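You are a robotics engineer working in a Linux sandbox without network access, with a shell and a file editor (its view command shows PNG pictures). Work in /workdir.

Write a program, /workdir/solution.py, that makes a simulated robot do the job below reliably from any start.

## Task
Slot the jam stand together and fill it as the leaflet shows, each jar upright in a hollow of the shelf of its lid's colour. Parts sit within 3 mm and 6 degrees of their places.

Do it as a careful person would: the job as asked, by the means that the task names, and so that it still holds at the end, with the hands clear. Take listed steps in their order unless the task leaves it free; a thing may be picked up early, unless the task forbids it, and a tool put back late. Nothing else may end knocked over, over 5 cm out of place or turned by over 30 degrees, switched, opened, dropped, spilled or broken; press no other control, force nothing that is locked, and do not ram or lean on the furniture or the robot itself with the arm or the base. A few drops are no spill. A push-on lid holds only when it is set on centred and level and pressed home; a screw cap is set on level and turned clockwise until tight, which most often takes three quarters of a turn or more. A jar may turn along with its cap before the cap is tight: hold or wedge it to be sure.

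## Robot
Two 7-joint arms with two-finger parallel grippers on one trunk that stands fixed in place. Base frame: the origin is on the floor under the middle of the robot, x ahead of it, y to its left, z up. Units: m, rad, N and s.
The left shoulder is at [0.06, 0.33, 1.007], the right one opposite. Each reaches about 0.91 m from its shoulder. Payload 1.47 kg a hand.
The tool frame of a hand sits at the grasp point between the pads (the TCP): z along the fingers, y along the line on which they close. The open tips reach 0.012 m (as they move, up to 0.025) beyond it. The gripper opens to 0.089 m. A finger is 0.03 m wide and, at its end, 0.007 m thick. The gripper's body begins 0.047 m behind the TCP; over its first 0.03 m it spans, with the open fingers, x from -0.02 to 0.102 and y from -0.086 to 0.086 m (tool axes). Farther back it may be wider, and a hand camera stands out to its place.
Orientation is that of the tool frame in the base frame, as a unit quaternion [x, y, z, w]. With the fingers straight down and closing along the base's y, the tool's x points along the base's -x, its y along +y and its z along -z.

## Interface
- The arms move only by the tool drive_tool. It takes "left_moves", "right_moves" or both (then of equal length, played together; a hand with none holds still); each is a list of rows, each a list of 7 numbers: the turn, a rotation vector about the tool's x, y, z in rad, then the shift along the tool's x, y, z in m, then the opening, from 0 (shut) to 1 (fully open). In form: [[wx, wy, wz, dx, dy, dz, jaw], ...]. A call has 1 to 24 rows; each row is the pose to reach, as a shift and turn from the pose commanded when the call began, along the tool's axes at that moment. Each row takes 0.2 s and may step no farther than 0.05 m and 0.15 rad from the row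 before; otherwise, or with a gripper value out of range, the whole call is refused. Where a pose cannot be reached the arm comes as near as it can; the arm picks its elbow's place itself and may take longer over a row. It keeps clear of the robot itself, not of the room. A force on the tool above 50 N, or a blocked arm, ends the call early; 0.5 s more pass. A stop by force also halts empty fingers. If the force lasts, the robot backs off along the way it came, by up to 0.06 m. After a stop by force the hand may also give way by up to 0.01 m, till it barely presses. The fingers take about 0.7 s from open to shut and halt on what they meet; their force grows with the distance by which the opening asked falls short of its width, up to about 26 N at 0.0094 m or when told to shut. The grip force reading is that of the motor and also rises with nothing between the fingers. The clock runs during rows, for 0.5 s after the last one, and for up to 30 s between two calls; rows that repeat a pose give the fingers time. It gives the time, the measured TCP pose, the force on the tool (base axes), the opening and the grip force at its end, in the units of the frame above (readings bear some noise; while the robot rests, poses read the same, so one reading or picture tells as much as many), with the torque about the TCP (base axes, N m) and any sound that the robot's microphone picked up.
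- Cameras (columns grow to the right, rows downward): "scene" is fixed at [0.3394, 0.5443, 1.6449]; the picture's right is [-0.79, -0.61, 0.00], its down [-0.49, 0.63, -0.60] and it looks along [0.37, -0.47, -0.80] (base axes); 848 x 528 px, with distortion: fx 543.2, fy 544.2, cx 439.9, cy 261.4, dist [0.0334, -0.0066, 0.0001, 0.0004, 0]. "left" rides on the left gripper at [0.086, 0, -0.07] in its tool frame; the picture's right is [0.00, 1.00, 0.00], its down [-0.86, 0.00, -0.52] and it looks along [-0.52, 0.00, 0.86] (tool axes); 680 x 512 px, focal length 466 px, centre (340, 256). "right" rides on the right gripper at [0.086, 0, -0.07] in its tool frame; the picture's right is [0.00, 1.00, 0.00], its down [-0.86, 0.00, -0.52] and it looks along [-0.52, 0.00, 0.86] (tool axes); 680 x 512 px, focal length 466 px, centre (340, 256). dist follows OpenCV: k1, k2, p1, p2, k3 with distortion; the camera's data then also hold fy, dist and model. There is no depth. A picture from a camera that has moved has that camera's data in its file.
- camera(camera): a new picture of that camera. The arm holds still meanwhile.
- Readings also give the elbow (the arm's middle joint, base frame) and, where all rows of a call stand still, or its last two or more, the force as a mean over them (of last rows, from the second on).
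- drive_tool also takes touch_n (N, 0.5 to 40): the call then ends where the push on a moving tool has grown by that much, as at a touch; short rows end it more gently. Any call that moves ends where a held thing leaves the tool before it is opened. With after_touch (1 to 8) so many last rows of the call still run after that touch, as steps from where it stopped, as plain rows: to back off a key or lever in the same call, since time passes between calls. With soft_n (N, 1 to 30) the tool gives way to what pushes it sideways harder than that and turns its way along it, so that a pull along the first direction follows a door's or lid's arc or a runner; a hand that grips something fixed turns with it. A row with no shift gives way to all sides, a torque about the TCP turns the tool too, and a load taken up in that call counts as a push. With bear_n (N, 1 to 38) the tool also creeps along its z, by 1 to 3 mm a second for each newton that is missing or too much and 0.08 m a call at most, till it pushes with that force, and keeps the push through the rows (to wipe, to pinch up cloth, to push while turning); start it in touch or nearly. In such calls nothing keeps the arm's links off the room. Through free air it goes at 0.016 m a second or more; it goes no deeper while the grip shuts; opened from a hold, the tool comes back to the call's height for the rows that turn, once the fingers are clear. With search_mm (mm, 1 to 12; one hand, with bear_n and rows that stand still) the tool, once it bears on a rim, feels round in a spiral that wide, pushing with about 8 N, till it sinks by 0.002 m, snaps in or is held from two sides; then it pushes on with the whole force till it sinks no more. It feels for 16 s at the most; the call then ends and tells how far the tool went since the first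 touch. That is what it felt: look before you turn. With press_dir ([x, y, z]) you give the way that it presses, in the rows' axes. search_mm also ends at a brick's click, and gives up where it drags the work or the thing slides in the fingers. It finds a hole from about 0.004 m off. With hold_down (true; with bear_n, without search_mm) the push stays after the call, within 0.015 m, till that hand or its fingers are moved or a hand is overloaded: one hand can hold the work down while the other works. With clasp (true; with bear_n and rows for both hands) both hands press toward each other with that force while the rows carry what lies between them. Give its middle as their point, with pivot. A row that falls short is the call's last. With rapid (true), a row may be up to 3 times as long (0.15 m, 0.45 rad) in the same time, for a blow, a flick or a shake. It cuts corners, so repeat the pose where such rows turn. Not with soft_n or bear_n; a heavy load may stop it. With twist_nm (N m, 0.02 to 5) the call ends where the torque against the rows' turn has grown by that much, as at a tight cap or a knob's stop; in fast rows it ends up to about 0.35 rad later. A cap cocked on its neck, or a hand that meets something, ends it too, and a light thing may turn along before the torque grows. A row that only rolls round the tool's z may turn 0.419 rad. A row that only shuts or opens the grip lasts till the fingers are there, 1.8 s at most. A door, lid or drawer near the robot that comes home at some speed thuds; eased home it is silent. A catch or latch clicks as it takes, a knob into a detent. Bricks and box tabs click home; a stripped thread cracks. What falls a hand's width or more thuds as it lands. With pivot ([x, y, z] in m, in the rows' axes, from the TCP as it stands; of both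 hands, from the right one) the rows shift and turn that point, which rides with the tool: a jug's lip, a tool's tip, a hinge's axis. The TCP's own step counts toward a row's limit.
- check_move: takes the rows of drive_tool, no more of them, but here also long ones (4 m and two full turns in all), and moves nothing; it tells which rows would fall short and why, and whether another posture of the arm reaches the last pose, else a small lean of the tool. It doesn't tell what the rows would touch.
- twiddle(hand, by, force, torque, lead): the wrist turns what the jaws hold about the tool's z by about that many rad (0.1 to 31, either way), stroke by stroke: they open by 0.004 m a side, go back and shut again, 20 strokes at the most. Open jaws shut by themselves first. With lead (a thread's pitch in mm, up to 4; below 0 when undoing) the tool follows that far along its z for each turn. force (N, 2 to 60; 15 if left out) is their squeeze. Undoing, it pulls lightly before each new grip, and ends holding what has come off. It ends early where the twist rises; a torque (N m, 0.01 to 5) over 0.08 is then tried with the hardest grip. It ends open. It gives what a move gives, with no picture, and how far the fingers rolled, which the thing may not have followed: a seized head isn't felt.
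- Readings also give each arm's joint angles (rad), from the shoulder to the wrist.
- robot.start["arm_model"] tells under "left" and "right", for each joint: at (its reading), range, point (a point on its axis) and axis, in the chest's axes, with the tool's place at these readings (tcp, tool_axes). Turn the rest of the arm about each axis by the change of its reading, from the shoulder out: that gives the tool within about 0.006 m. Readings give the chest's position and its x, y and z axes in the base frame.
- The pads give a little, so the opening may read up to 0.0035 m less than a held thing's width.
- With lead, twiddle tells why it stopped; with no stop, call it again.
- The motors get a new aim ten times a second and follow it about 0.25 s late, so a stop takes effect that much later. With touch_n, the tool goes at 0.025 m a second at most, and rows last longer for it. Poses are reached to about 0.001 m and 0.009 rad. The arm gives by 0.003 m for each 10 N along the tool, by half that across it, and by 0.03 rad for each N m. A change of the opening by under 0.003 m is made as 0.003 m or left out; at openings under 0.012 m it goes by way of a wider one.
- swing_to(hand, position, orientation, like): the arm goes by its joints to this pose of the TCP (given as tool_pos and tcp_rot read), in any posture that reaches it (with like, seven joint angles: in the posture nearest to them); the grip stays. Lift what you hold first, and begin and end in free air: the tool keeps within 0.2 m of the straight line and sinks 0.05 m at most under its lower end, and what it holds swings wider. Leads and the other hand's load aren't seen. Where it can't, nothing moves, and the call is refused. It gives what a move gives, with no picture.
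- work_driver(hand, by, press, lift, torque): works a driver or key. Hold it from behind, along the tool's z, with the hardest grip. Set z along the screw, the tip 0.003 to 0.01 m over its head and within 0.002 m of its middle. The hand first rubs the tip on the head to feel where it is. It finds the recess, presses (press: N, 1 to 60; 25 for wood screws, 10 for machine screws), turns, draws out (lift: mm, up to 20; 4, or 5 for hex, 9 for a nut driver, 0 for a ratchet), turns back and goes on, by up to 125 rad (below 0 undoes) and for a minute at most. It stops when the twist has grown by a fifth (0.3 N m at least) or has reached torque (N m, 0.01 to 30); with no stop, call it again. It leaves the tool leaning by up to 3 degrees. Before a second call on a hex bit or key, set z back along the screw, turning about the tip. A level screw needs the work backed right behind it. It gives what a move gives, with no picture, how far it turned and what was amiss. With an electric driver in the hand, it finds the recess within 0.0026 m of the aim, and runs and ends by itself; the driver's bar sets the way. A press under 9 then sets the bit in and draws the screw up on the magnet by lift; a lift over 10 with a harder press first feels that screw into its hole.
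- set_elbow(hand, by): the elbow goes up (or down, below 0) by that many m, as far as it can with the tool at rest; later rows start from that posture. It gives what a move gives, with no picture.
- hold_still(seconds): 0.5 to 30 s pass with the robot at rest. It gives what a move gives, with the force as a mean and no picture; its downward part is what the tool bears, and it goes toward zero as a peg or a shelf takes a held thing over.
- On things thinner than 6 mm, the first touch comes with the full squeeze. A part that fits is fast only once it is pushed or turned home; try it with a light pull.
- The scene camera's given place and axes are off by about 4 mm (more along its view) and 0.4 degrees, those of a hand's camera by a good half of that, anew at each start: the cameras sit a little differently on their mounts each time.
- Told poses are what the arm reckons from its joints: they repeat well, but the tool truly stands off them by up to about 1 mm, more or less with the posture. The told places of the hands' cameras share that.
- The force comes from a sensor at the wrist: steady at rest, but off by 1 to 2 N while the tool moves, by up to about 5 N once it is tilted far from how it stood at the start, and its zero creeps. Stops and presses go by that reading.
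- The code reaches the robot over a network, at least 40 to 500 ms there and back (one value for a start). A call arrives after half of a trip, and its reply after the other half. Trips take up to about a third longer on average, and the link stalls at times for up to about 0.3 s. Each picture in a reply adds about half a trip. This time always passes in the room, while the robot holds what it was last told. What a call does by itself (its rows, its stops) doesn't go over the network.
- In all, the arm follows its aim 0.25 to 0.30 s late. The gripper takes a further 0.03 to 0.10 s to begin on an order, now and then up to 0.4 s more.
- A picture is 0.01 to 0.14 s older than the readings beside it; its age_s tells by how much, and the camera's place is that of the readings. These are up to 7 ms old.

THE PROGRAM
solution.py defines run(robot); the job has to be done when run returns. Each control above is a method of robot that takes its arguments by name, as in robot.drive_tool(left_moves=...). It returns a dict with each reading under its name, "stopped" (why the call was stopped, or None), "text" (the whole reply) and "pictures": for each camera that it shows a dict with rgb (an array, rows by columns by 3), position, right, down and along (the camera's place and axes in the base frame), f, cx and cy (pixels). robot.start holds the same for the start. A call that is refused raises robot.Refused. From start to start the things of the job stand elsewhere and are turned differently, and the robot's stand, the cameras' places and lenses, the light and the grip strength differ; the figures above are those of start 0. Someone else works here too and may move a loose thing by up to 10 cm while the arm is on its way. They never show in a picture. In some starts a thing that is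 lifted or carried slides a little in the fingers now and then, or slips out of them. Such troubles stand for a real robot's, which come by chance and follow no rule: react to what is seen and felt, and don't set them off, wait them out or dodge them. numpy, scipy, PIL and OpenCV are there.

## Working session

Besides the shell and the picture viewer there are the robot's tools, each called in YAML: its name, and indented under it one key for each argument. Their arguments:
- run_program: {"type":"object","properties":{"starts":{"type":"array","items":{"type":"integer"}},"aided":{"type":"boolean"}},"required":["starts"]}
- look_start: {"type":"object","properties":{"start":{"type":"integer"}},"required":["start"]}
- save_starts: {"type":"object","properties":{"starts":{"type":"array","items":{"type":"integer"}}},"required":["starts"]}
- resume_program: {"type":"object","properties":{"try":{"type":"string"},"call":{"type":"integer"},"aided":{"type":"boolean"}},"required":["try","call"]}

Start 0 reads:
clock: 0.0
left_tool_pos: [0.3754, 0.1108, 1.0848]
left_tcp_rot: [0.001, 1.0, 0.0, 0.0]
left_force: [0.0, 0.0, 0.0]
left_moment: [0.0, 0.0, 0.0]
left_gripper_width: 0.0888
left_finger_force: 0.1
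left_joint angles: [0.888, -0.33, -0.232, 2.026, -0.075, 1.436, -2.464]
left_elbow: [0.0403, 0.374, 1.3012]
right_tool_pos: [0.4952, -0.3395, 1.0299]
right_tcp_rot: [0.001, 1.0, -0.001, 0.0]
right_force: [0.0, 0.0, 0.0]
right_moment: [0.0, 0.0, 0.0]
right_gripper_width: 0.0888
right_finger_force: 0.2
right_joint angles: [1.503, -0.639, -1.194, 1.981, -0.593, 1.452, -2.67]
right_elbow: [0.098, -0.4921, 1.2541]
chest position: [-0.0, 0.0, 1.007]
chest axes: [[1.0, -0.0004, 0.0], [0.0004, 1.0, 0.0], [0.0, 0.0, 1.0]]
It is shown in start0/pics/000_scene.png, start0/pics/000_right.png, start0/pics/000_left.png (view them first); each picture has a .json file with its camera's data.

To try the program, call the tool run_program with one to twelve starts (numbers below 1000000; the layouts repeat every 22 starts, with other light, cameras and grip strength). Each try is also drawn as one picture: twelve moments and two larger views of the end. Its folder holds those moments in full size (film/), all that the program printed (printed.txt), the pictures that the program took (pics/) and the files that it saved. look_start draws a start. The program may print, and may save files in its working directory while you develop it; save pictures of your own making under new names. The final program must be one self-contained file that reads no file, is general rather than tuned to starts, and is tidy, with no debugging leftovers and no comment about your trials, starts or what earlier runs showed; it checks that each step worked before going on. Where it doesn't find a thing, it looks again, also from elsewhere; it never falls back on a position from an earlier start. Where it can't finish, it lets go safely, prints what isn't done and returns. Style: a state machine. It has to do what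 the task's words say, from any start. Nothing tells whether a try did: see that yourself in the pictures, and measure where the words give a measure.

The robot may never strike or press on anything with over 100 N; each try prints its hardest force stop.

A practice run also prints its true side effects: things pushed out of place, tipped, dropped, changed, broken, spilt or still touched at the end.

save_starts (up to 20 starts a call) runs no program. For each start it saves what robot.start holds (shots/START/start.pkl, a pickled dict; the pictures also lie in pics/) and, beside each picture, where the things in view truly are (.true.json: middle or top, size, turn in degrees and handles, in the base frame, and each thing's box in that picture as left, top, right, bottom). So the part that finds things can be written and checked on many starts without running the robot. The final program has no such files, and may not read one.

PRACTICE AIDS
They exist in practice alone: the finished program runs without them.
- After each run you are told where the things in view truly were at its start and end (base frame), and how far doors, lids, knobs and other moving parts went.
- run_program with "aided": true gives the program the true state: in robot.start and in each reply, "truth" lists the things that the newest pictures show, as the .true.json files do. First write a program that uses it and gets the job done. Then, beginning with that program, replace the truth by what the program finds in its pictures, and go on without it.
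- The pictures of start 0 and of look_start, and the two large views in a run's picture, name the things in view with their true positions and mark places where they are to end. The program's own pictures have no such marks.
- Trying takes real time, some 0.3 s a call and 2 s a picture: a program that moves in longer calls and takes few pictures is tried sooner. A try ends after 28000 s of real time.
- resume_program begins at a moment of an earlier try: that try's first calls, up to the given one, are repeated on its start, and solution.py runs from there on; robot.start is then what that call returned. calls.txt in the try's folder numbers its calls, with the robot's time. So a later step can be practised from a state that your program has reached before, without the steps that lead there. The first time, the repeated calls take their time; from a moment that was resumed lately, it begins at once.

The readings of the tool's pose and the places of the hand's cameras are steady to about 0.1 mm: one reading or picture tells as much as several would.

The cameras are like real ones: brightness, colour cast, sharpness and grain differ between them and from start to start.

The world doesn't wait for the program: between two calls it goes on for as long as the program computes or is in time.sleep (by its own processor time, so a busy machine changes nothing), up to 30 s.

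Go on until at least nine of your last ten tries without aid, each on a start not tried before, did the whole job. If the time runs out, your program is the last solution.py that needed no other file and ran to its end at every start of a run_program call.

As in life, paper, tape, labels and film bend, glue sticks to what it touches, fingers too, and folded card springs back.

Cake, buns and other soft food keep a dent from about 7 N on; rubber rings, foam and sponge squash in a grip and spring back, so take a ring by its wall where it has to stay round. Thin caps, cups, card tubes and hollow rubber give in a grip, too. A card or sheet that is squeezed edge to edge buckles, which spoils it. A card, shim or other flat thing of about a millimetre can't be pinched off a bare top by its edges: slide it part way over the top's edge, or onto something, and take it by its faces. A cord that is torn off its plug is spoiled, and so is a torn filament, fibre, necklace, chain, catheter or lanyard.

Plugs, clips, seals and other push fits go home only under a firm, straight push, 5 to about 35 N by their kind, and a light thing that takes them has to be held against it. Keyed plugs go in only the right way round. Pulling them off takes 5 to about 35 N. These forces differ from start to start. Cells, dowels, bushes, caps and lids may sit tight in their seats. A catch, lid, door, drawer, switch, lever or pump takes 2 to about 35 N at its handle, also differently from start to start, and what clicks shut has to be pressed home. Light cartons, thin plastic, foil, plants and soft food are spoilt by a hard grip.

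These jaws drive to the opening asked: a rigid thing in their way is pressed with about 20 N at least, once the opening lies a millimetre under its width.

```bash
cd /workdir; ls -laR . | head -50; cat start0/pics/*.json; nproc; free -g; python3 -c "import cv2, scipy, numpy; print(cv2.__version__, scipy.__version__, numpy.__version__)"; pip list 2>/dev/null
```

```text
.:
total 16
drwxr-xr-x  4 agent agent 4096 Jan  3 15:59 .
drwxr-xr-x 22 root  root  4096 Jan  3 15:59 ..
drwxr-xr-x  2 agent agent 4096 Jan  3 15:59 pics
drwxr-xr-x  3 agent agent 4096 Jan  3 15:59 start0

./pics:
total 8
drwxr-xr-x 2 agent agent 4096 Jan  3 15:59 .
drwxr-xr-x 4 agent agent 4096 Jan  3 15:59 ..

./start0:
total 12
drwxr-xr-x 3 agent agent 4096 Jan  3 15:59 .
drwxr-xr-x 4 agent agent 4096 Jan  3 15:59 ..
drwxr-xr-x 2 agent agent 4096 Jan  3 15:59 pics

./start0/pics:
total 1600
drwxr-xr-x 2 agent agent   4096 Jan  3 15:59 .
drwxr-xr-x 3 agent agent   4096 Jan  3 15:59 ..
-rw-r--r-- 1 agent agent    194 Jan  1  1970 000_left.json
-rw-r--r-- 1 agent agent 517088 Jan  1  1970 000_left.png
-rw-r--r-- 1 agent agent    197 Jan  1  1970 000_right.json
-rw-r--r-- 1 agent agent 435973 Jan  1  1970 000_right.png
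-rw-r--r-- 1 agent agent    277 Jan  1  1970 000_scene.json
-rw-r--r-- 1 agent agent 659251 Jan  1  1970 000_scene.png
{"position": [0.2897, 0.1113, 1.1554], "right": [0.0011, 1.0, 0.0019], "down": [0.8561, -0.002, 0.5168], "along": [0.5168, 0.0011, -0.8561], "f": 465.8, "cx": 340.0, "cy": 256.0, "age_s": 0.123}{"position": [0.4107, -0.3393, 1.1005], "right": [0.0005, 1.0, 0.0001], "down": [0.8556, -0.0004, 0.5176], "along": [0.5176, -0.0002, -0.8556], "f": 465.8, "cx": 340.0, "cy": 256.0, "age_s": 0.128}{"position": [0.3394, 0.5443, 1.6449], "right": [-0.7888, -0.6146, 0.0], "down": [-0.4915, 0.6307, -0.6005], "along": [0.3691, -0.4737, -0.7996], "f": 543.2, "cx": 439.9, "cy": 261.4, "fy": 544.2, "dist": [0.0334, -0.0066, 0.0001, 0.0004, 0], "model": "radial", "age_s": 0.119}2
               total        used        free      shared  buff/cache   available
Mem:               3           0           3           0           0           3
Swap:              0           0           0
4.12.0 1.16.1 2.3.5
```

View /workdir/start0/pics/000_scene.png

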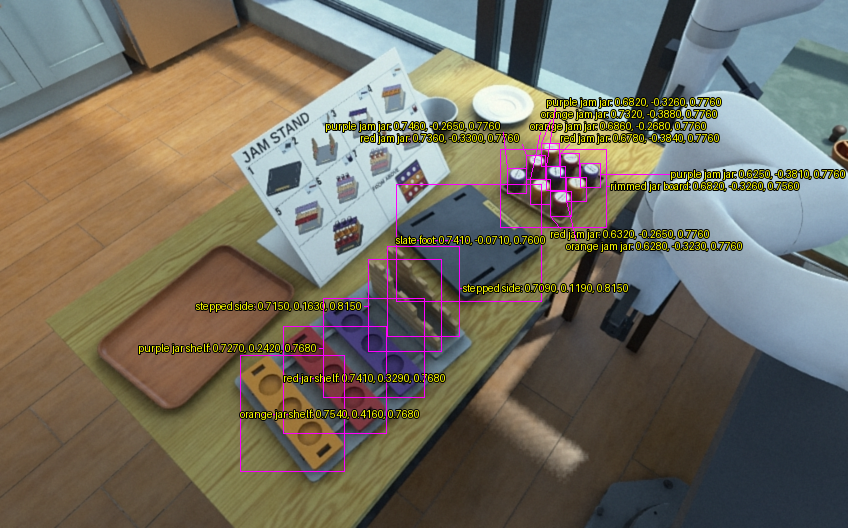

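View /workdir/start0/pics/000_right.png

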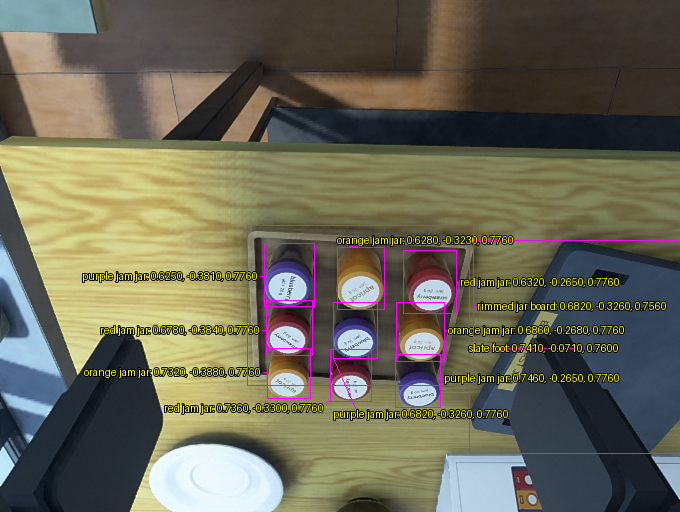

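View /workdir/start0/pics/000_left.png

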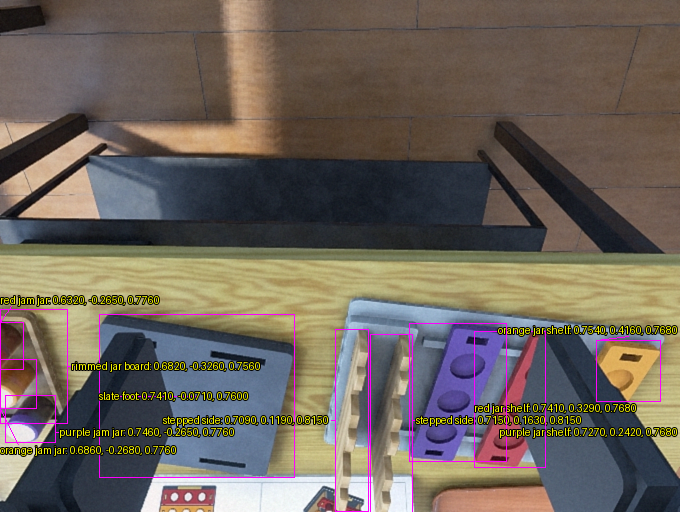

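save_starts:
  starts: [0,1,2,3,4,5,6,7,8,9,10,11,12,13,14,15,16,17,18,19]

```text
shots/0: start.pkl, pics/000_scene.true.json, pics/000_right.true.json, pics/000_left.true.json
shots/1: start.pkl, pics/000_scene.true.json, pics/000_right.true.json, pics/000_left.true.json
shots/2: start.pkl, pics/000_scene.true.json, pics/000_right.true.json, pics/000_left.true.json
shots/3: start.pkl, pics/000_scene.true.json, pics/000_right.true.json, pics/000_left.true.json
shots/4: start.pkl, pics/000_scene.true.json, pics/000_right.true.json, pics/000_left.true.json
shots/5: start.pkl, pics/000_scene.true.json, pics/000_right.true.json, pics/000_left.true.json
shots/6: start.pkl, pics/000_scene.true.json, pics/000_right.true.json, pics/000_left.true.json
shots/7: start.pkl, pics/000_scene.true.json, pics/000_right.true.json, pics/000_left.true.json
shots/8: start.pkl, pics/000_scene.true.json, pics/000_right.true.json, pics/000_left.true.json
shots/9: start.pkl, pics/000_scene.true.json, pics/000_right.true.json, pics/000_left.true.json
shots/10: start.pkl, pics/000_scene.true.json, pics/000_right.true.json, pics/000_left.true.json
shots/11: start.pkl, pics/000_scene.true.json, pics/000_right.true.json, pics/000_left.true.json
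shots/12: start.pkl, pics/000_scene.true.json, pics/000_right.true.json, pics/000_left.true.json
shots/13: start.pkl, pics/000_scene.true.json, pics/000_right.true.json, pics/000_left.true.json
shots/14: start.pkl, pics/000_scene.true.json, pics/000_right.true.json, pics/000_left.true.json
shots/15: start.pkl, pics/000_scene.true.json, pics/000_right.true.json, pics/000_left.true.json
shots/16: start.pkl, pics/000_scene.true.json, pics/000_right.true.json, pics/000_left.true.json
shots/17: start.pkl, pics/000_scene.true.json, pics/000_right.true.json, pics/000_left.true.json
shots/18: start.pkl, pics/000_scene.true.json, pics/000_right.true.json, pics/000_left.true.json
shots/19: start.pkl, pics/000_scene.true.json, pics/000_right.true.json, pics/000_left.true.json
```

save_starts:
  starts: [20,21]

```text
shots/20: start.pkl, pics/000_scene.true.json, pics/000_right.true.json, pics/000_left.true.json
shots/21: start.pkl, pics/000_scene.true.json, pics/000_right.true.json, pics/000_left.true.json
```

```bash
cd /workdir; ls shots shots/0 shots/0/pics; cat shots/0/pics/000_scene.true.json; echo; python3 -c "
import pickle
s=pickle.load(open('shots/0/start.pkl','rb'))
for k,v in s.items():
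    if k=='pictures':
        for c,p in v.items(): print(c,{a:(b.shape if hasattr(b,'shape') and b.ndim==3 else b) for a,b in p.items()})
    else: print(k,repr(v))
"
```

```text
shots:
0
1
10
11
12
13
14
15
16
17
18
19
2
20
21
3
4
5
6
7
8
9

shots/0:
pics
start.pkl

shots/0/pics:
000_left.json
000_left.png
000_left.true.json
000_right.json
000_right.png
000_right.true.json
000_scene.json
000_scene.png
000_scene.true.json
{"time_s": 0.0, "things": [{"name": "slate foot", "centre": [0.741, -0.071, 0.76], "size": [0.23, 0.21, 0.02], "yaw": -13.0, "tilt": 0, "foot_top_z": [0.75, 0.77], "box": [396, 184, 541, 301]}, {"name": "stepped side", "centre": [0.715, 0.163, 0.815], "size": [0.009, 0.183, 0.117], "yaw": -99.0, "tilt": 0, "foot_top_z": [0.756, 0.873], "box": [368, 259, 441, 351]}, {"name": "stepped side", "centre": [0.709, 0.119, 0.815], "size": [0.009, 0.183, 0.117], "yaw": -99.0, "tilt": 0, "foot_top_z": [0.756, 0.873], "box": [387, 246, 459, 336]}, {"name": "red jar shelf", "centre": [0.741, 0.329, 0.768], "size": [0.22, 0.058, 0.01], "yaw": -9.0, "tilt": 0, "foot_top_z": [0.763, 0.773], "box": [283, 326, 386, 433]}, {"name": "red jam jar", "centre": [0.632, -0.265, 0.776], "size": [0.038, 0.038, 0.042], "yaw": -94.0, "tilt": 0, "foot_top_z": [0.755, 0.797], "box": [550, 191, 571, 216]}, {"name": "red jam jar", "centre": [0.678, -0.384, 0.776], "size": [0.038, 0.038, 0.042], "yaw": -134.0, "tilt": 0, "foot_top_z": [0.755, 0.797], "box": [560, 153, 579, 177]}, {"name": "red jam jar", "centre": [0.736, -0.33, 0.776], "size": [0.038, 0.038, 0.042], "yaw": -174.0, "tilt": 0, "foot_top_z": [0.755, 0.797], "box": [526, 155, 545, 179]}, {"name": "orange jar shelf", "centre": [0.754, 0.416, 0.768], "size": [0.22, 0.058, 0.01], "yaw": -9.0, "tilt": 0, "foot_top_z": [0.763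, 0.773], "box": [240, 355, 344, 471]}, {"name": "orange jam jar", "centre": [0.628, -0.323, 0.776], "size": [0.038, 0.038, 0.042], "yaw": -54.0, "tilt": 0, "foot_top_z": [0.755, 0.797], "box": [566, 177, 586, 201]}, {"name": "orange jam jar", "centre": [0.686, -0.268, 0.776], "size": [0.038, 0.038, 0.042], "yaw": -94.0, "tilt": 0, "foot_top_z": [0.755, 0.797], "box": [530, 179, 550, 204]}, {"name": "orange jam jar", "centre": [0.732, -0.388, 0.776], "size": [0.038, 0.038, 0.042], "yaw": -134.0, "tilt": 0, "foot_top_z": [0.755, 0.797], "box": [541, 143, 559, 166]}, {"name": "purple jar shelf", "centre": [0.727, 0.242, 0.768], "size": [0.22, 0.058, 0.01], "yaw": -9.0, "tilt": 0, "foot_top_z": [0.763, 0.773], "box": [323, 298, 424, 397]}, {"name": "purple jam jar", "centre": [0.625, -0.381, 0.776], "size": [0.038, 0.038, 0.042], "yaw": -14.0, "tilt": 0, "foot_top_z": [0.755, 0.797], "box": [580, 163, 600, 187]}, {"name": "purple jam jar", "centre": [0.682, -0.326, 0.776], "size": [0.038, 0.038, 0.042], "yaw": -54.0, "tilt": 0, "foot_top_z": [0.755, 0.797], "box": [546, 166, 565, 190]}, {"name": "purple jam jar", "centre": [0.746, -0.265, 0.776], "size": [0.038, 0.038, 0.042], "yaw": -77.0, "tilt": 0, "foot_top_z": [0.755, 0.797], "box": [507, 168, 526, 193]}, {"name": "rimmed jar board", "centre": [0.682, -0.326, 0.756], "size": [0.19, 0.17, 0.012], "yaw": -94.0, "tilt": 0, "foot_top_z": [0.75, 0.762], "box": [500, 149, 606, 227]}]}
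stopped None
text 'clock: 0.0\nleft_tool_pos: [0.3754, 0.1108, 1.0848]\nleft_tcp_rot: [0.001, 1.0, 0.0, 0.0]\nleft_force: [0.0, 0.0, 0.0]\nleft_moment: [0.0, 0.0, 0.0]\nleft_gripper_width: 0.0888\nleft_finger_force: 0.1\nleft_joint angles: [0.888, -0.33, -0.232, 2.026, -0.075, 1.436, -2.464]\nleft_elbow: [0.0403, 0.374, 1.3012]\nright_tool_pos: [0.4952, -0.3395, 1.0299]\nright_tcp_rot: [0.001, 1.0, -0.001, 0.0]\nright_force: [0.0, 0.0, 0.0]\nright_moment: [0.0, 0.0, 0.0]\nright_gripper_width: 0.0888\nright_finger_force: 0.2\nright_joint angles: [1.503, -0.639, -1.194, 1.981, -0.593, 1.452, -2.67]\nright_elbow: [0.098, -0.4921, 1.2541]\nchest position: [-0.0, 0.0, 1.007]\nchest axes: [[1.0, -0.0004, 0.0], [0.0004, 1.0, 0.0], [0.0, 0.0, 1.0]]'
clock 0.0
left_tool_pos [0.3754, 0.1108, 1.0848]
left_tcp_rot [0.001, 1.0, 0.0, 0.0]
left_force [0.0, 0.0, 0.0]
left_moment [0.0, 0.0, 0.0]
left_gripper_width 0.0888
left_finger_force 0.1
left_joint angles [0.888, -0.33, -0.232, 2.026, -0.075, 1.436, -2.464]
left_elbow [0.0403, 0.374, 1.3012]
right_tool_pos [0.4952, -0.3395, 1.0299]
right_tcp_rot [0.001, 1.0, -0.001, 0.0]
right_force [0.0, 0.0, 0.0]
right_moment [0.0, 0.0, 0.0]
right_gripper_width 0.0888
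right_finger_force 0.2
right_joint angles [1.503, -0.639, -1.194, 1.981, -0.593, 1.452, -2.67]
right_elbow [0.098, -0.4921, 1.2541]
chest position [-0.0, 0.0, 1.007]
chest axes [[1.0, -0.0004, 0.0], [0.0004, 1.0, 0.0], [0.0, 0.0, 1.0]]
scene {'position': array([0.3394, 0.5443, 1.6449]), 'right': array([-0.7888, -0.6146,  0.    ]), 'down': array([-0.4915,  0.6307, -0.6005]), 'along': array([ 0.3691, -0.4737, -0.7996]), 'f': 543.2, 'cx': 439.9, 'cy': 261.4, 'fy': 544.2, 'dist': array([ 0.0334, -0.0066,  0.0001,  0.0004,  0.    ]), 'model': 'radial', 'age_s': 0.119, 'rgb': (528, 848, 3)}
right {'position': array([ 0.4107, -0.3393,  1.1005]), 'right': array([5.e-04, 1.e+00, 1.e-04]), 'down': array([ 8.556e-01, -4.000e-04,  5.176e-01]), 'along': array([ 5.176e-01, -2.000e-04, -8.556e-01]), 'f': 465.8, 'cx': 340.0, 'cy': 256.0, 'age_s': 0.128, 'rgb': (512, 680, 3)}
left {'position': array([0.2897, 0.1113, 1.1554]), 'right': array([0.0011, 1.    , 0.0019]), 'down': array([ 0.8561, -0.002 ,  0.5168]), 'along': array([ 0.5168,  0.0011, -0.8561]), 'f': 465.8, 'cx': 340.0, 'cy': 256.0, 'age_s': 0.123, 'rgb': (512, 680, 3)}
arm_model {'left': {'at': [0.88767, -0.32917, -0.23161, 2.02633, -0.07487, 1.43658, -2.4651], 'range': [[-3.05433, 3.05433], [-2.02458, 2.05949], [-3.05433, 3.05433], [-0.05236, 3.15905], [-3.05433, 3.05433], [-1.65806, 3.10669], [-3.05433, 3.05433]], 'point': [[0.06, 0.33, 0.0], [0.06, 0.33, 0.0], [0.0002, 0.4035, 0.2773], [0.0401, 0.3736, 0.2938], [0.3161, 0.1587, 0.3246], [0.3161, 0.1587, 0.3246], [0.3753, 0.111, 0.2276]], 'axis': [[0.0, 0.0, -1.0], [0.7756, 0.6312, 0.0], [0.2041, -0.2508, -0.9463], [0.6178, 0.7828, -0.0742], [-0.7717, 0.6217, 0.1337], [0.6274, 0.7787, 0.0], [0.0, 0.0001, 1.0]], 'slides': [False, False, False, False, False, False, False], 'tcp':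 [0.3753, 0.111, 0.0778], 'tool_axes': [[-1.0, 0.0017, 0.0], [0.0017, 1.0, -0.0001], [0.0, -0.0001, -1.0]]}, 'right': {'at': [1.50255, -0.63809, -1.19381, 1.9813, -0.59376, 1.45142, -2.6707], 'range': [[-3.05433, 3.05433], [-2.02458, 2.05949], [-3.05433, 3.05433], [-0.05236, 3.15905], [-3.05433, 3.05433], [-1.65806, 3.10669], [-3.05433, 3.05433]], 'point': [[0.06, -0.33, 0.0], [0.06, -0.33, 0.0], [0.0481, -0.5041, 0.2353], [0.0978, -0.492, 0.2468], [0.4275, -0.3731, 0.2698], [0.4275, -0.3731, 0.2698], [0.4953, -0.3389, 0.1728]], 'axis': [[0.0, 0.0, 1.0], [-0.9977, 0.0683, 0.0], [-0.0407, -0.5943, 0.8032], [-0.3163, 0.7702, 0.5539], [0.8853, 0.4495, -0.1194], [-0.4529, 0.8916, -0.0019], [0.0006, -0.0019, -1.0]], 'slides': [False, False, False, False, False, False, False], 'tcp': [0.4954, -0.3392, 0.023], 'tool_axes': [[-1.0, 0.0009, -0.0006], [0.0009, 1.0, -0.0019], [0.0006, -0.0019, -1.0]]}}
```

```bash
cd /workdir; mkdir -p tmp; python3 -c "
import cv2, numpy as np
for g in range(0,22,6):
    ims=[cv2.imread(f'shots/{i}/pics/000_scene.png') for i in range(g,min(22,g+6))]
    for k,im in enumerate(ims): cv2.putText(im,str(g+k),(10,30),0,1,(0,255,255),2)
    while len(ims)<6: ims.append(np.zeros_like(ims[0]))
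    cv2.imwrite(f'tmp/m{g}.png',np.vstack([np.hstack(ims[j:j+2]) for j in (0,2,4)]))
im=cv2.imread('shots/0/pics/000_scene.png')
cv2.imwrite('tmp/a.png',cv2.resize(im[30:300,210:480],None,fx=4,fy=4,interpolation=cv2.INTER_CUBIC))
cv2.imwrite('tmp/b.png',cv2.resize(im[130:490,220:620],None,fx=3,fy=3,interpolation=cv2.INTER_CUBIC))
"
python3 - <<'E'
import json,pickle
for i in range(22):
    t=json.load(open(f'/workdir/shots/{i}/pics/000_scene.true.json'))['things']
    s=pickle.load(open(f'/workdir/shots/{i}/start.pkl','rb'))
    print(i,'cam',s['scene']['position'],'L',s['left_tool_pos'],'R',s['right_tool_pos'],'chest',s['chest position'], s['chest axes'][0], s['scene']['rgb'].shape, s['left']['rgb'].shape, s['left']['f'])
    for x in t:
        if 'jam jar' in x['name']: continue
        print('    ',x['name'],x['centre'],x['size'],x['yaw'],x['foot_top_z'])
    print('    ',[ (x['name'].split()[0],x['size']) for x in t if 'jam jar' in x['name']][::3], sum('jam jar' in x['name'] for x in t))
E
```

```text
Traceback (most recent call last):
  File "<stdin>", line 5, in <module>
KeyError: 'scene'
```

View /workdir/tmp/a.png

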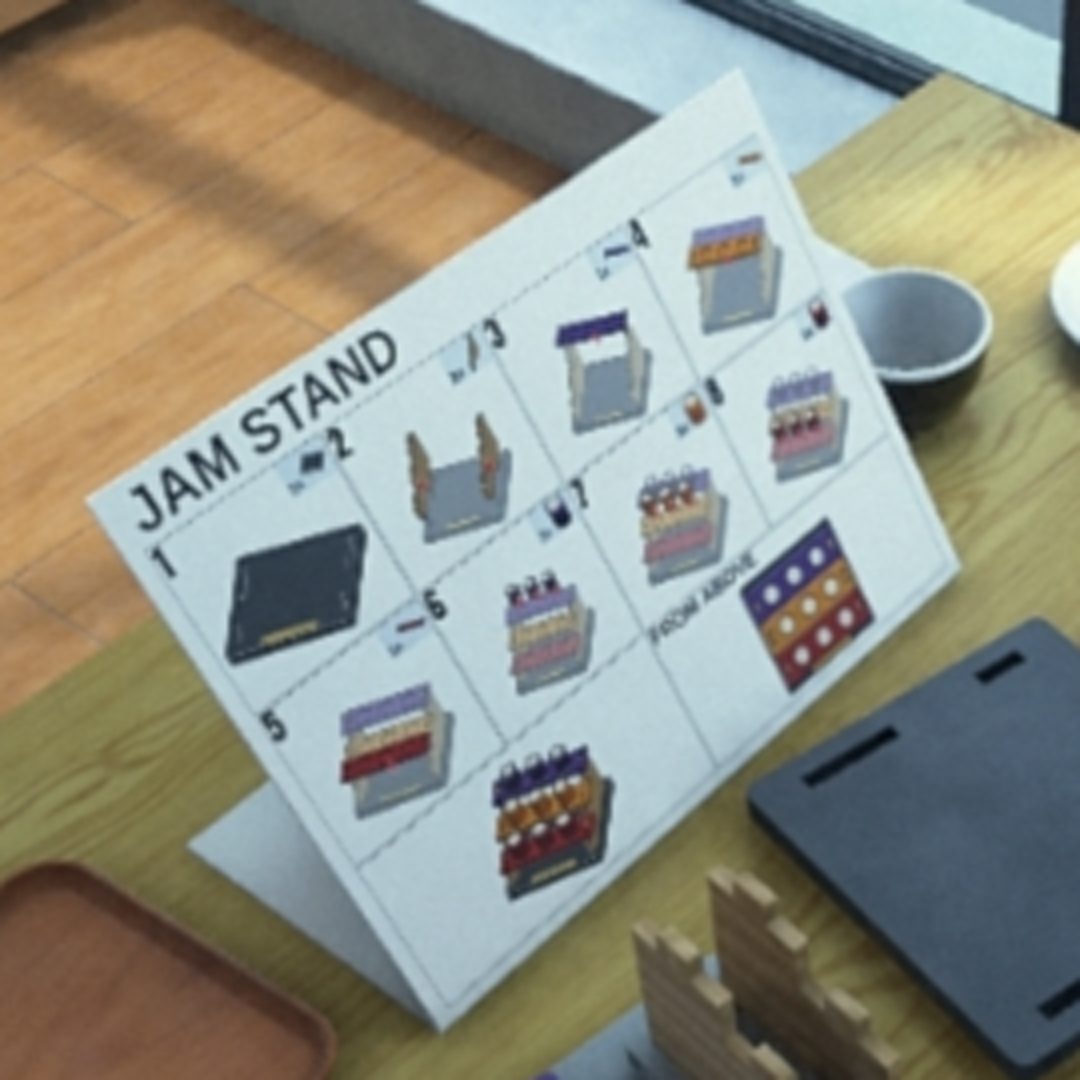

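View /workdir/tmp/b.png

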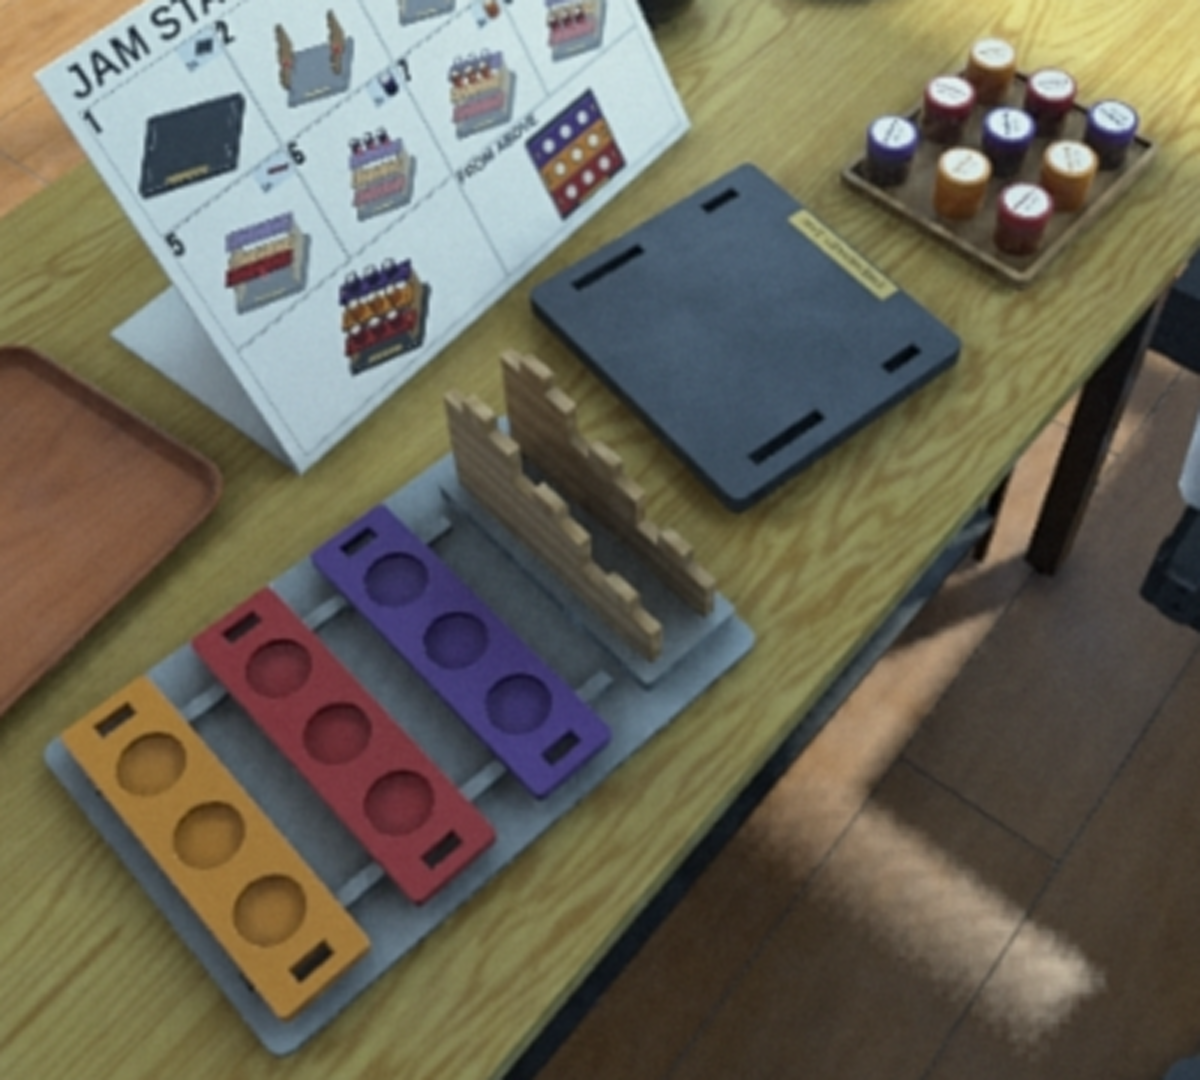

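View /workdir/tmp/m0.png

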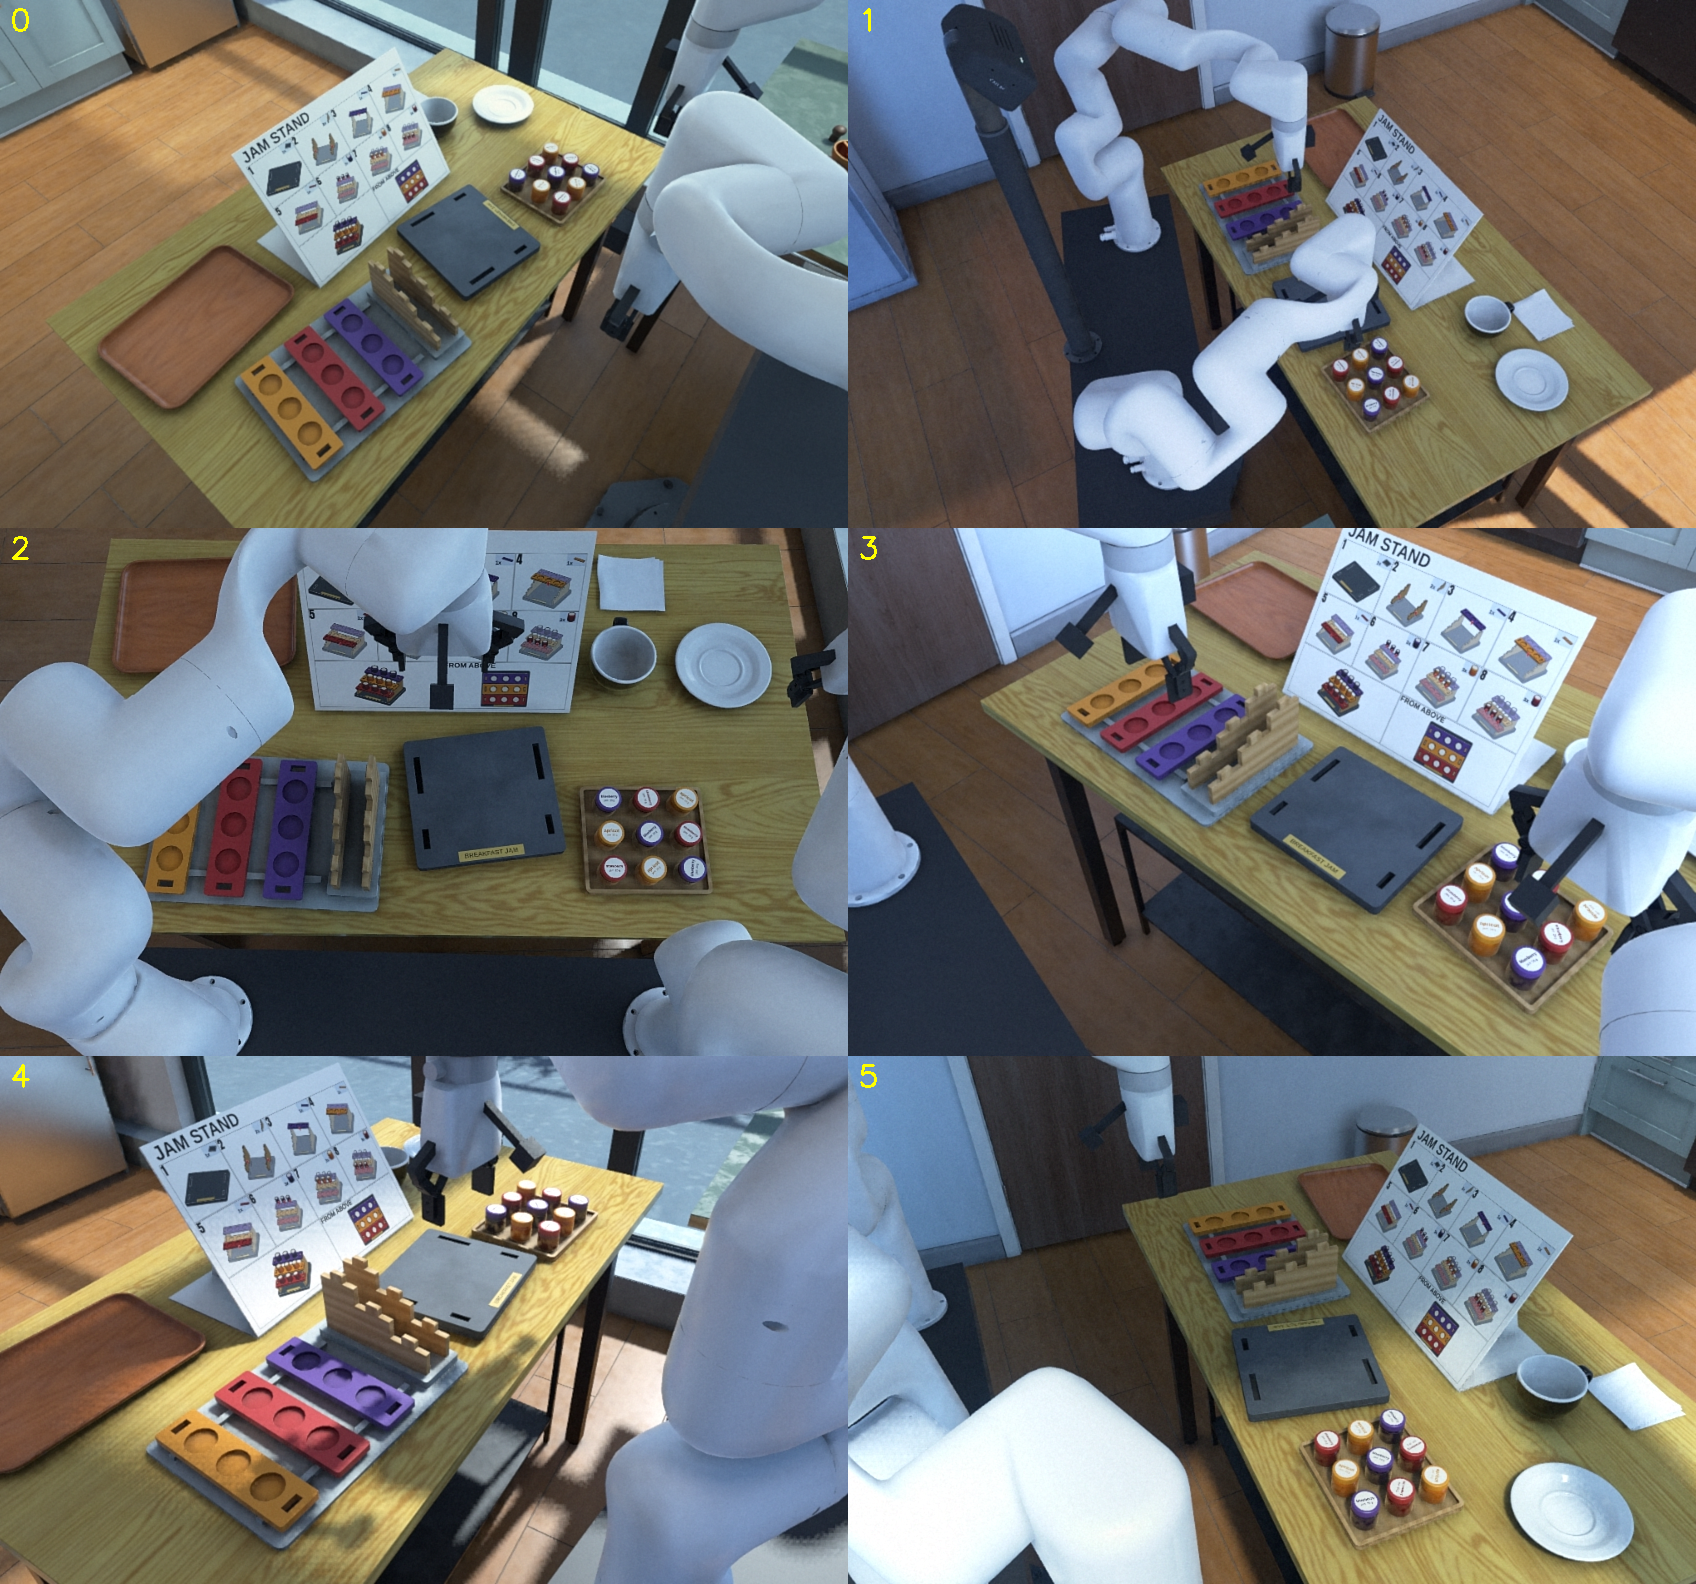

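```bash
cd /workdir; python3 - <<'E'
import json,pickle
for i in range(22):
    T={}
    for c in ('scene','left','right'):
        for x in json.load(open(f'/workdir/shots/{i}/pics/000_{c}.true.json'))['things']:
            T[(x['name'],tuple(x['centre']))]=x
    s=pickle.load(open(f'/workdir/shots/{i}/start.pkl','rb'))
    P=s['pictures']
    print(i,'cam',P['scene']['position'],'L',s['left_tool_pos'],'R',s['right_tool_pos'],'chest',s['chest position'], s['chest axes'][0], P['scene']['rgb'].shape, P['left']['rgb'].shape, P['left']['f'],P['right']['f'], 'dist' in P['left'])
    print('    ',' | '.join(f"{x['name'].replace(' jar shelf','').replace('stepped ','').replace('rimmed jar ','').replace('slate ','')} {x['centre']} {x['yaw']}" for k,x in sorted(T.items()) if 'jam jar' not in x['name']))
    print('    sizes',{tuple(x['size']) for x in T.values()} if i<3 else len({tuple(x['size']) for x in T.values()}|{(0.23, 0.21, 0.02),(0.009, 0.183, 0.117),(0.22, 0.058, 0.01),(0.038, 0.038, 0.042),(0.19, 0.17, 0.012)}))
E
```

```text
0 cam [0.3394 0.5443 1.6449] L [0.3754, 0.1108, 1.0848] R [0.4952, -0.3395, 1.0299] chest [-0.0, 0.0, 1.007] [1.0, -0.0004, 0.0] (528, 848, 3) (512, 680, 3) 465.8 465.8 False
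     orange [0.754, 0.416, 0.768] -9.0 | purple [0.727, 0.242, 0.768] -9.0 | red [0.741, 0.329, 0.768] -9.0 | board [0.682, -0.326, 0.756] -94.0 | foot [0.741, -0.071, 0.76] -13.0 | side [0.709, 0.119, 0.815] -99.0 | side [0.715, 0.163, 0.815] -99.0
    sizes {(0.22, 0.058, 0.01), (0.19, 0.17, 0.012), (0.038, 0.038, 0.042), (0.009, 0.183, 0.117), (0.23, 0.21, 0.02)}
1 cam [ 0.1542 -1.02    2.1696] L [0.4371, 0.1503, 1.0403] R [0.443, -0.272, 1.0266] chest [-0.0001, -0.0, 1.0071] [1.0, 0.0002, 0.0] (528, 848, 3) (512, 680, 3) 465.8 465.8 False
     orange [0.373, 0.444, 0.768] 11.0 | purple [0.405, 0.271, 0.768] 11.0 | red [0.389, 0.358, 0.768] 11.0 | board [0.53, -0.266, 0.756] -72.0 | foot [0.494, -0.031, 0.76] -173.0 | side [0.42, 0.192, 0.815] -79.0 | side [0.428, 0.148, 0.815] -79.0
    sizes {(0.22, 0.058, 0.01), (0.19, 0.17, 0.012), (0.038, 0.038, 0.042), (0.009, 0.183, 0.117), (0.23, 0.21, 0.02)}
2 cam [ 4.7300e-02 -1.6000e-03  1.8327e+00] L [0.4626, 0.0006, 1.0971] R [0.4411, -0.4653, 1.0672] chest [-0.0, 0.0, 1.0069] [1.0, 0.0001, 0.0] (528, 848, 3) (512, 680, 3) 465.8 465.8 False
     leaflet [0.649, 0.005, 0.883] -89.0 | orange [0.349, 0.408, 0.768] -2.0 | purple [0.344, 0.232, 0.768] -2.0 | red [0.347, 0.32, 0.768] -2.0 | foot [0.404, -0.063, 0.76] -81.0 | side [0.34, 0.107, 0.815] -92.0 | side [0.342, 0.152, 0.815] -92.0
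    sizes {(0.22, 0.058, 0.01), (0.038, 0.038, 0.042), (0.009, 0.183, 0.117), (0.42, 0.193, 0.265), (0.23, 0.21, 0.02)}
3 cam [ 0.1133 -0.5065  1.5326] L [0.4403, 0.1433, 1.0063] R [0.5303, -0.3848, 1.0258] chest [-0.0001, 0.0001, 1.0071] [1.0, 0.0004, 0.0] (528, 848, 3) (512, 680, 3) 465.8 465.8 False
     orange [0.527, 0.423, 0.768] 8.0 | purple [0.551, 0.249, 0.768] 8.0 | red [0.539, 0.336, 0.768] 8.0 | ribbed parts board [0.546, 0.286, 0.759] -82.0 | foot [0.621, -0.042, 0.76] -82.0 | side [0.562, 0.169, 0.815] -82.0 | side [0.568, 0.125, 0.815] -82.0
    sizes 6
4 cam [0.012  0.6576 1.3723] L [0.4548, 0.0854, 0.9968] R [0.3944, -0.2423, 1.0703] chest [-0.0001, 0.0001, 1.0069] [1.0, 0.0001, 0.0] (528, 848, 3) (512, 680, 3) 465.8 465.8 False
     orange [0.518, 0.423, 0.768] 3.0 | purple [0.529, 0.248, 0.768] 3.0 | red [0.523, 0.335, 0.768] 3.0 | ribbed parts board [0.526, 0.286, 0.759] -87.0 | foot [0.564, -0.044, 0.76] -78.0 | side [0.533, 0.168, 0.815] -87.0 | side [0.536, 0.123, 0.815] -87.0
    sizes 6
5 cam [ 0.2536 -0.9181  1.5899] L [0.4991, 0.1024, 1.0389] R [0.2675, -0.6724, 1.0148] chest [-0.0001, -0.0001, 1.007] [1.0, -0.0004, 0.0] (528, 848, 3) (512, 680, 3) 465.8 465.8 False
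     copper hopper [0.14, -0.848, 0.773] 133.0 | orange [0.726, 0.344, 0.768] -4.0 | purple [0.714, 0.169, 0.768] -4.0 | red [0.72, 0.257, 0.768] -4.0 | foot [0.656, -0.126, 0.76] 166.0 | side [0.706, 0.044, 0.815] -94.0 | side [0.709, 0.089, 0.815] -94.0
    sizes 6
6 cam [ 0.4075 -0.5243  1.6007] L [0.4521, 0.0977, 1.012] R [0.457, -0.2761, 0.9975] chest [-0.0001, 0.0, 1.007] [1.0, 0.0005, 0.0] (528, 848, 3) (512, 680, 3) 465.8 465.8 False
     orange [0.539, 0.462, 0.768] 6.0 | purple [0.557, 0.287, 0.768] 6.0 | red [0.548, 0.374, 0.768] 6.0 | board [0.627, -0.245, 0.756] -87.0 | foot [0.6, -0.012, 0.76] -170.0 | side [0.566, 0.207, 0.815] -84.0 | side [0.571, 0.162, 0.815] -84.0
    sizes 5
7 cam [ 0.4241 -0.768   1.7064] L [0.4292, 0.1719, 1.0355] R [0.3404, -0.6164, 1.0162] chest [-0.0002, -0.0001, 1.0068] [1.0, 0.0002, 0.0] (528, 848, 3) (512, 680, 3) 465.8 465.8 False
     copper hopper [0.301, -0.792, 0.773] 148.0 | orange [0.553, 0.511, 0.768] 2.0 | purple [0.56, 0.336, 0.768] 2.0 | red [0.556, 0.423, 0.768] 2.0 | foot [0.609, 0.018, 0.76] -78.0 | side [0.563, 0.256, 0.815] -88.0 | side [0.565, 0.211, 0.815] -88.0
    sizes 6
8 cam [ 0.0239 -1.2835  2.2076] L [0.4558, 0.0813, 1.0223] R [0.3057, -0.6463, 1.0764] chest [-0.0, 0.0001, 1.007] [1.0, -0.0003, 0.0] (528, 848, 3) (512, 680, 3) 465.8 465.8 False
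     orange [0.596, 0.429, 0.768] 4.0 | purple [0.608, 0.253, 0.768] 4.0 | red [0.602, 0.341, 0.768] 4.0 | ribbed parts board [0.606, 0.291, 0.759] -86.0 | foot [0.647, -0.046, 0.76] 18.0 | side [0.614, 0.173, 0.815] -86.0 | side [0.617, 0.128, 0.815] -86.0
    sizes 6
9 cam [0.2796 0.9491 1.7479] L [0.3826, 0.0825, 1.0786] R [0.4747, -0.3488, 1.0147] chest [-0.0001, 0.0001, 1.007] [1.0, 0.0002, 0.0] (528, 848, 3) (512, 680, 3) 465.8 465.8 False
     orange [0.707, 0.441, 0.768] 4.0 | purple [0.719, 0.266, 0.768] 4.0 | red [0.713, 0.353, 0.768] 4.0 | board [0.674, -0.282, 0.756] -83.0 | foot [0.726, -0.036, 0.76] -95.0 | side [0.725, 0.186, 0.815] -86.0 | side [0.728, 0.141, 0.815] -86.0
    sizes 5
10 cam [0.1268 1.2038 1.766 ] L [0.4627, -0.0097, 1.007] R [0.3893, -0.4749, 1.0646] chest [0.0, -0.0003, 1.0071] [1.0, 0.0002, 0.0] (528, 848, 3) (512, 680, 3) 465.8 465.8 False
     orange [0.773, 0.232, 0.768] -13.0 | purple [0.732, 0.061, 0.768] -13.0 | red [0.753, 0.146, 0.768] -13.0 | board [0.598, -0.471, 0.756] -103.0 | foot [0.661, -0.234, 0.76] -94.0 | side [0.703, -0.061, 0.815] -103.0 | side [0.713, -0.017, 0.815] -103.0
    sizes 5
11 cam [0.1641 0.7548 2.2723] L [0.462, -0.0336, 0.9726] R [0.4598, -0.4767, 1.0051] chest [0.0, 0.0001, 1.007] [1.0, -0.0003, 0.0] (528, 848, 3) (512, 680, 3) 465.8 465.8 False
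     orange [0.677, 0.215, 0.768] -4.0 | purple [0.664, 0.04, 0.768] -4.0 | red [0.67, 0.128, 0.768] -4.0 | board [0.514, -0.492, 0.756] -102.0 | foot [0.565, -0.257, 0.76] 155.0 | side [0.655, -0.085, 0.815] -94.0 | side [0.658, -0.04, 0.815] -94.0
    sizes 5
12 cam [ 0.2988 -0.7025  1.4031] L [0.4477, 0.1184, 1.0127] R [0.4294, -0.2537, 1.0829] chest [0.0001, 0.0001, 1.0072] [1.0, -0.0001, 0.0] (528, 848, 3) (512, 680, 3) 465.8 465.8 False
     orange [0.563, 0.427, 0.768] 3.0 | purple [0.573, 0.252, 0.768] 3.0 | red [0.568, 0.34, 0.768] 3.0 | ribbed parts board [0.571, 0.29, 0.759] -87.0 | foot [0.609, -0.032, 0.76] 8.0 | side [0.578, 0.172, 0.815] -87.0 | side [0.58, 0.127, 0.815] -87.0
    sizes 6
13 cam [ 0.3574 -0.6949  1.7597] L [0.4195, 0.196, 1.0378] R [0.3383, -0.6184, 1.0204] chest [0.0, 0.0, 1.007] [1.0, -0.0001, 0.0] (528, 848, 3) (512, 680, 3) 465.8 465.8 False
     copper hopper [0.315, -0.806, 0.773] 148.0 | orange [0.535, 0.496, 0.768] 15.0 | purple [0.582, 0.326, 0.768] 15.0 | red [0.559, 0.411, 0.768] 15.0 | foot [0.634, 0.011, 0.76] -77.0 | side [0.603, 0.249, 0.815] -75.0 | side [0.615, 0.206, 0.815] -75.0
    sizes 6
14 cam [0.2422 0.7768 1.2531] L [0.3864, 0.0632, 1.0817] R [0.4284, -0.3688, 1.0467] chest [-0.0, 0.0, 1.007] [1.0, 0.0003, 0.0] (528, 848, 3) (512, 680, 3) 465.8 465.8 False
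     orange [0.634, 0.359, 0.768] -8.0 | purple [0.608, 0.184, 0.768] -8.0 | red [0.621, 0.272, 0.768] -8.0 | board [0.505, -0.373, 0.756] -99.0 | foot [0.604, -0.141, 0.76] -100.0 | side [0.591, 0.061, 0.815] -98.0 | side [0.597, 0.105, 0.815] -98.0
    sizes 5
15 cam [0.7724 0.4476 1.4156] L [0.3878, -0.0528, 1.1019] R [0.366, -0.4871, 1.102] chest [-0.0001, 0.0001, 1.007] [1.0, 0.0002, 0.0] (528, 848, 3) (512, 680, 3) 465.8 465.8 False
     orange [0.866, -0.047, 0.768] -41.0 | purple [0.752, -0.18, 0.768] -41.0 | red [0.809, -0.113, 0.768] -41.0 | board [0.418, -0.618, 0.756] -121.0 | foot [0.605, -0.444, 0.76] -120.0 | side [0.671, -0.275, 0.815] -131.0 | side [0.7, -0.241, 0.815] -131.0
    sizes 5
16 cam [ 0.374  -0.6187  1.5435] L [0.4438, 0.1316, 1.0182] R [0.3816, -0.2615, 1.0807] chest [0.0001, -0.0001, 1.0071] [1.0, 0.0005, 0.0] (528, 848, 3) (512, 680, 3) 465.8 465.8 False
     orange [0.615, 0.414, 0.768] 5.0 | purple [0.63, 0.239, 0.768] 5.0 | red [0.623, 0.326, 0.768] 5.0 | ribbed parts board [0.627, 0.277, 0.759] -85.0 | foot [0.601, -0.061, 0.76] -84.0 | side [0.637, 0.159, 0.815] -85.0 | side [0.641, 0.114, 0.815] -85.0
    sizes 6
17 cam [-0.1739  1.2991  1.8487] L [0.3701, 0.1291, 1.0761] R [0.4265, -0.2477, 1.0798] chest [-0.0001, -0.0001, 1.0069] [1.0, 0.0002, 0.0] (528, 848, 3) (512, 680, 3) 465.8 465.8 False
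     orange [0.502, 0.468, 0.768] 13.0 | purple [0.54, 0.297, 0.768] 13.0 | red [0.521, 0.382, 0.768] 13.0 | board [0.532, -0.261, 0.756] -87.0 | foot [0.619, 0.006, 0.76] -85.0 | side [0.558, 0.219, 0.815] -77.0 | side [0.568, 0.175, 0.815] -77.0
    sizes 5
18 cam [0.7083 0.2881 1.6188] L [0.4625, -0.0162, 1.0821] R [0.4222, -0.4813, 1.0602] chest [0.0, 0.0001, 1.0069] [1.0, 0.0001, 0.0] (528, 848, 3) (512, 680, 3) 465.8 465.8 False
     orange [0.83, -0.012, 0.768] -26.0 | purple [0.753, -0.17, 0.768] -26.0 | red [0.792, -0.091, 0.768] -26.0 | board [0.435, -0.617, 0.756] -121.0 | foot [0.547, -0.414, 0.76] -124.0 | side [0.698, -0.282, 0.815] -116.0 | side [0.718, -0.242, 0.815] -116.0
    sizes 5
19 cam [0.3629 0.6465 1.5124] L [0.3885, 0.0491, 1.0867] R [0.4173, -0.3773, 1.0848] chest [-0.0001, 0.0001, 1.007] [1.0, -0.0003, 0.0] (528, 848, 3) (512, 680, 3) 465.8 465.8 False
     orange [0.664, 0.331, 0.768] -11.0 | purple [0.631, 0.158, 0.768] -11.0 | red [0.648, 0.245, 0.768] -11.0 | board [0.554, -0.4, 0.756] -96.0 | foot [0.549, -0.158, 0.76] -179.0 | side [0.608, 0.035, 0.815] -101.0 | side [0.617, 0.08, 0.815] -101.0
    sizes 5
20 cam [ 0.358  -0.8484  1.407 ] L [0.4621, 0.0247, 1.0625] R [0.3957, -0.3429, 1.0894] chest [-0.0, 0.0001, 1.0071] [1.0, 0.0002, 0.0] (528, 848, 3) (512, 680, 3) 465.8 465.8 False
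     orange [0.691, 0.262, 0.768] -10.0 | purple [0.661, 0.089, 0.768] -10.0 | red [0.676, 0.176, 0.768] -10.0 | ribbed parts board [0.668, 0.126, 0.759] -100.0 | foot [0.7, -0.216, 0.76] -89.0 | side [0.639, -0.034, 0.815] -100.0 | side [0.647, 0.01, 0.815] -100.0
    sizes 6
21 cam [0.4114 0.6057 1.4901] L [0.3871, 0.0589, 1.0685] R [0.3945, -0.3559, 1.0603] chest [-0.0001, 0.0, 1.007] [1.0, 0.0002, 0.0] (528, 848, 3) (512, 680, 3) 465.8 465.8 False
     orange [0.707, 0.312, 0.768] 0.0 | purple [0.706, 0.136, 0.768] 0.0 | red [0.706, 0.224, 0.768] 0.0 | board [0.62, -0.39, 0.756] -98.0 | foot [0.631, -0.149, 0.76] -95.0 | side [0.704, 0.011, 0.815] -90.0 | side [0.705, 0.056, 0.815] -90.0
    sizes 5
```

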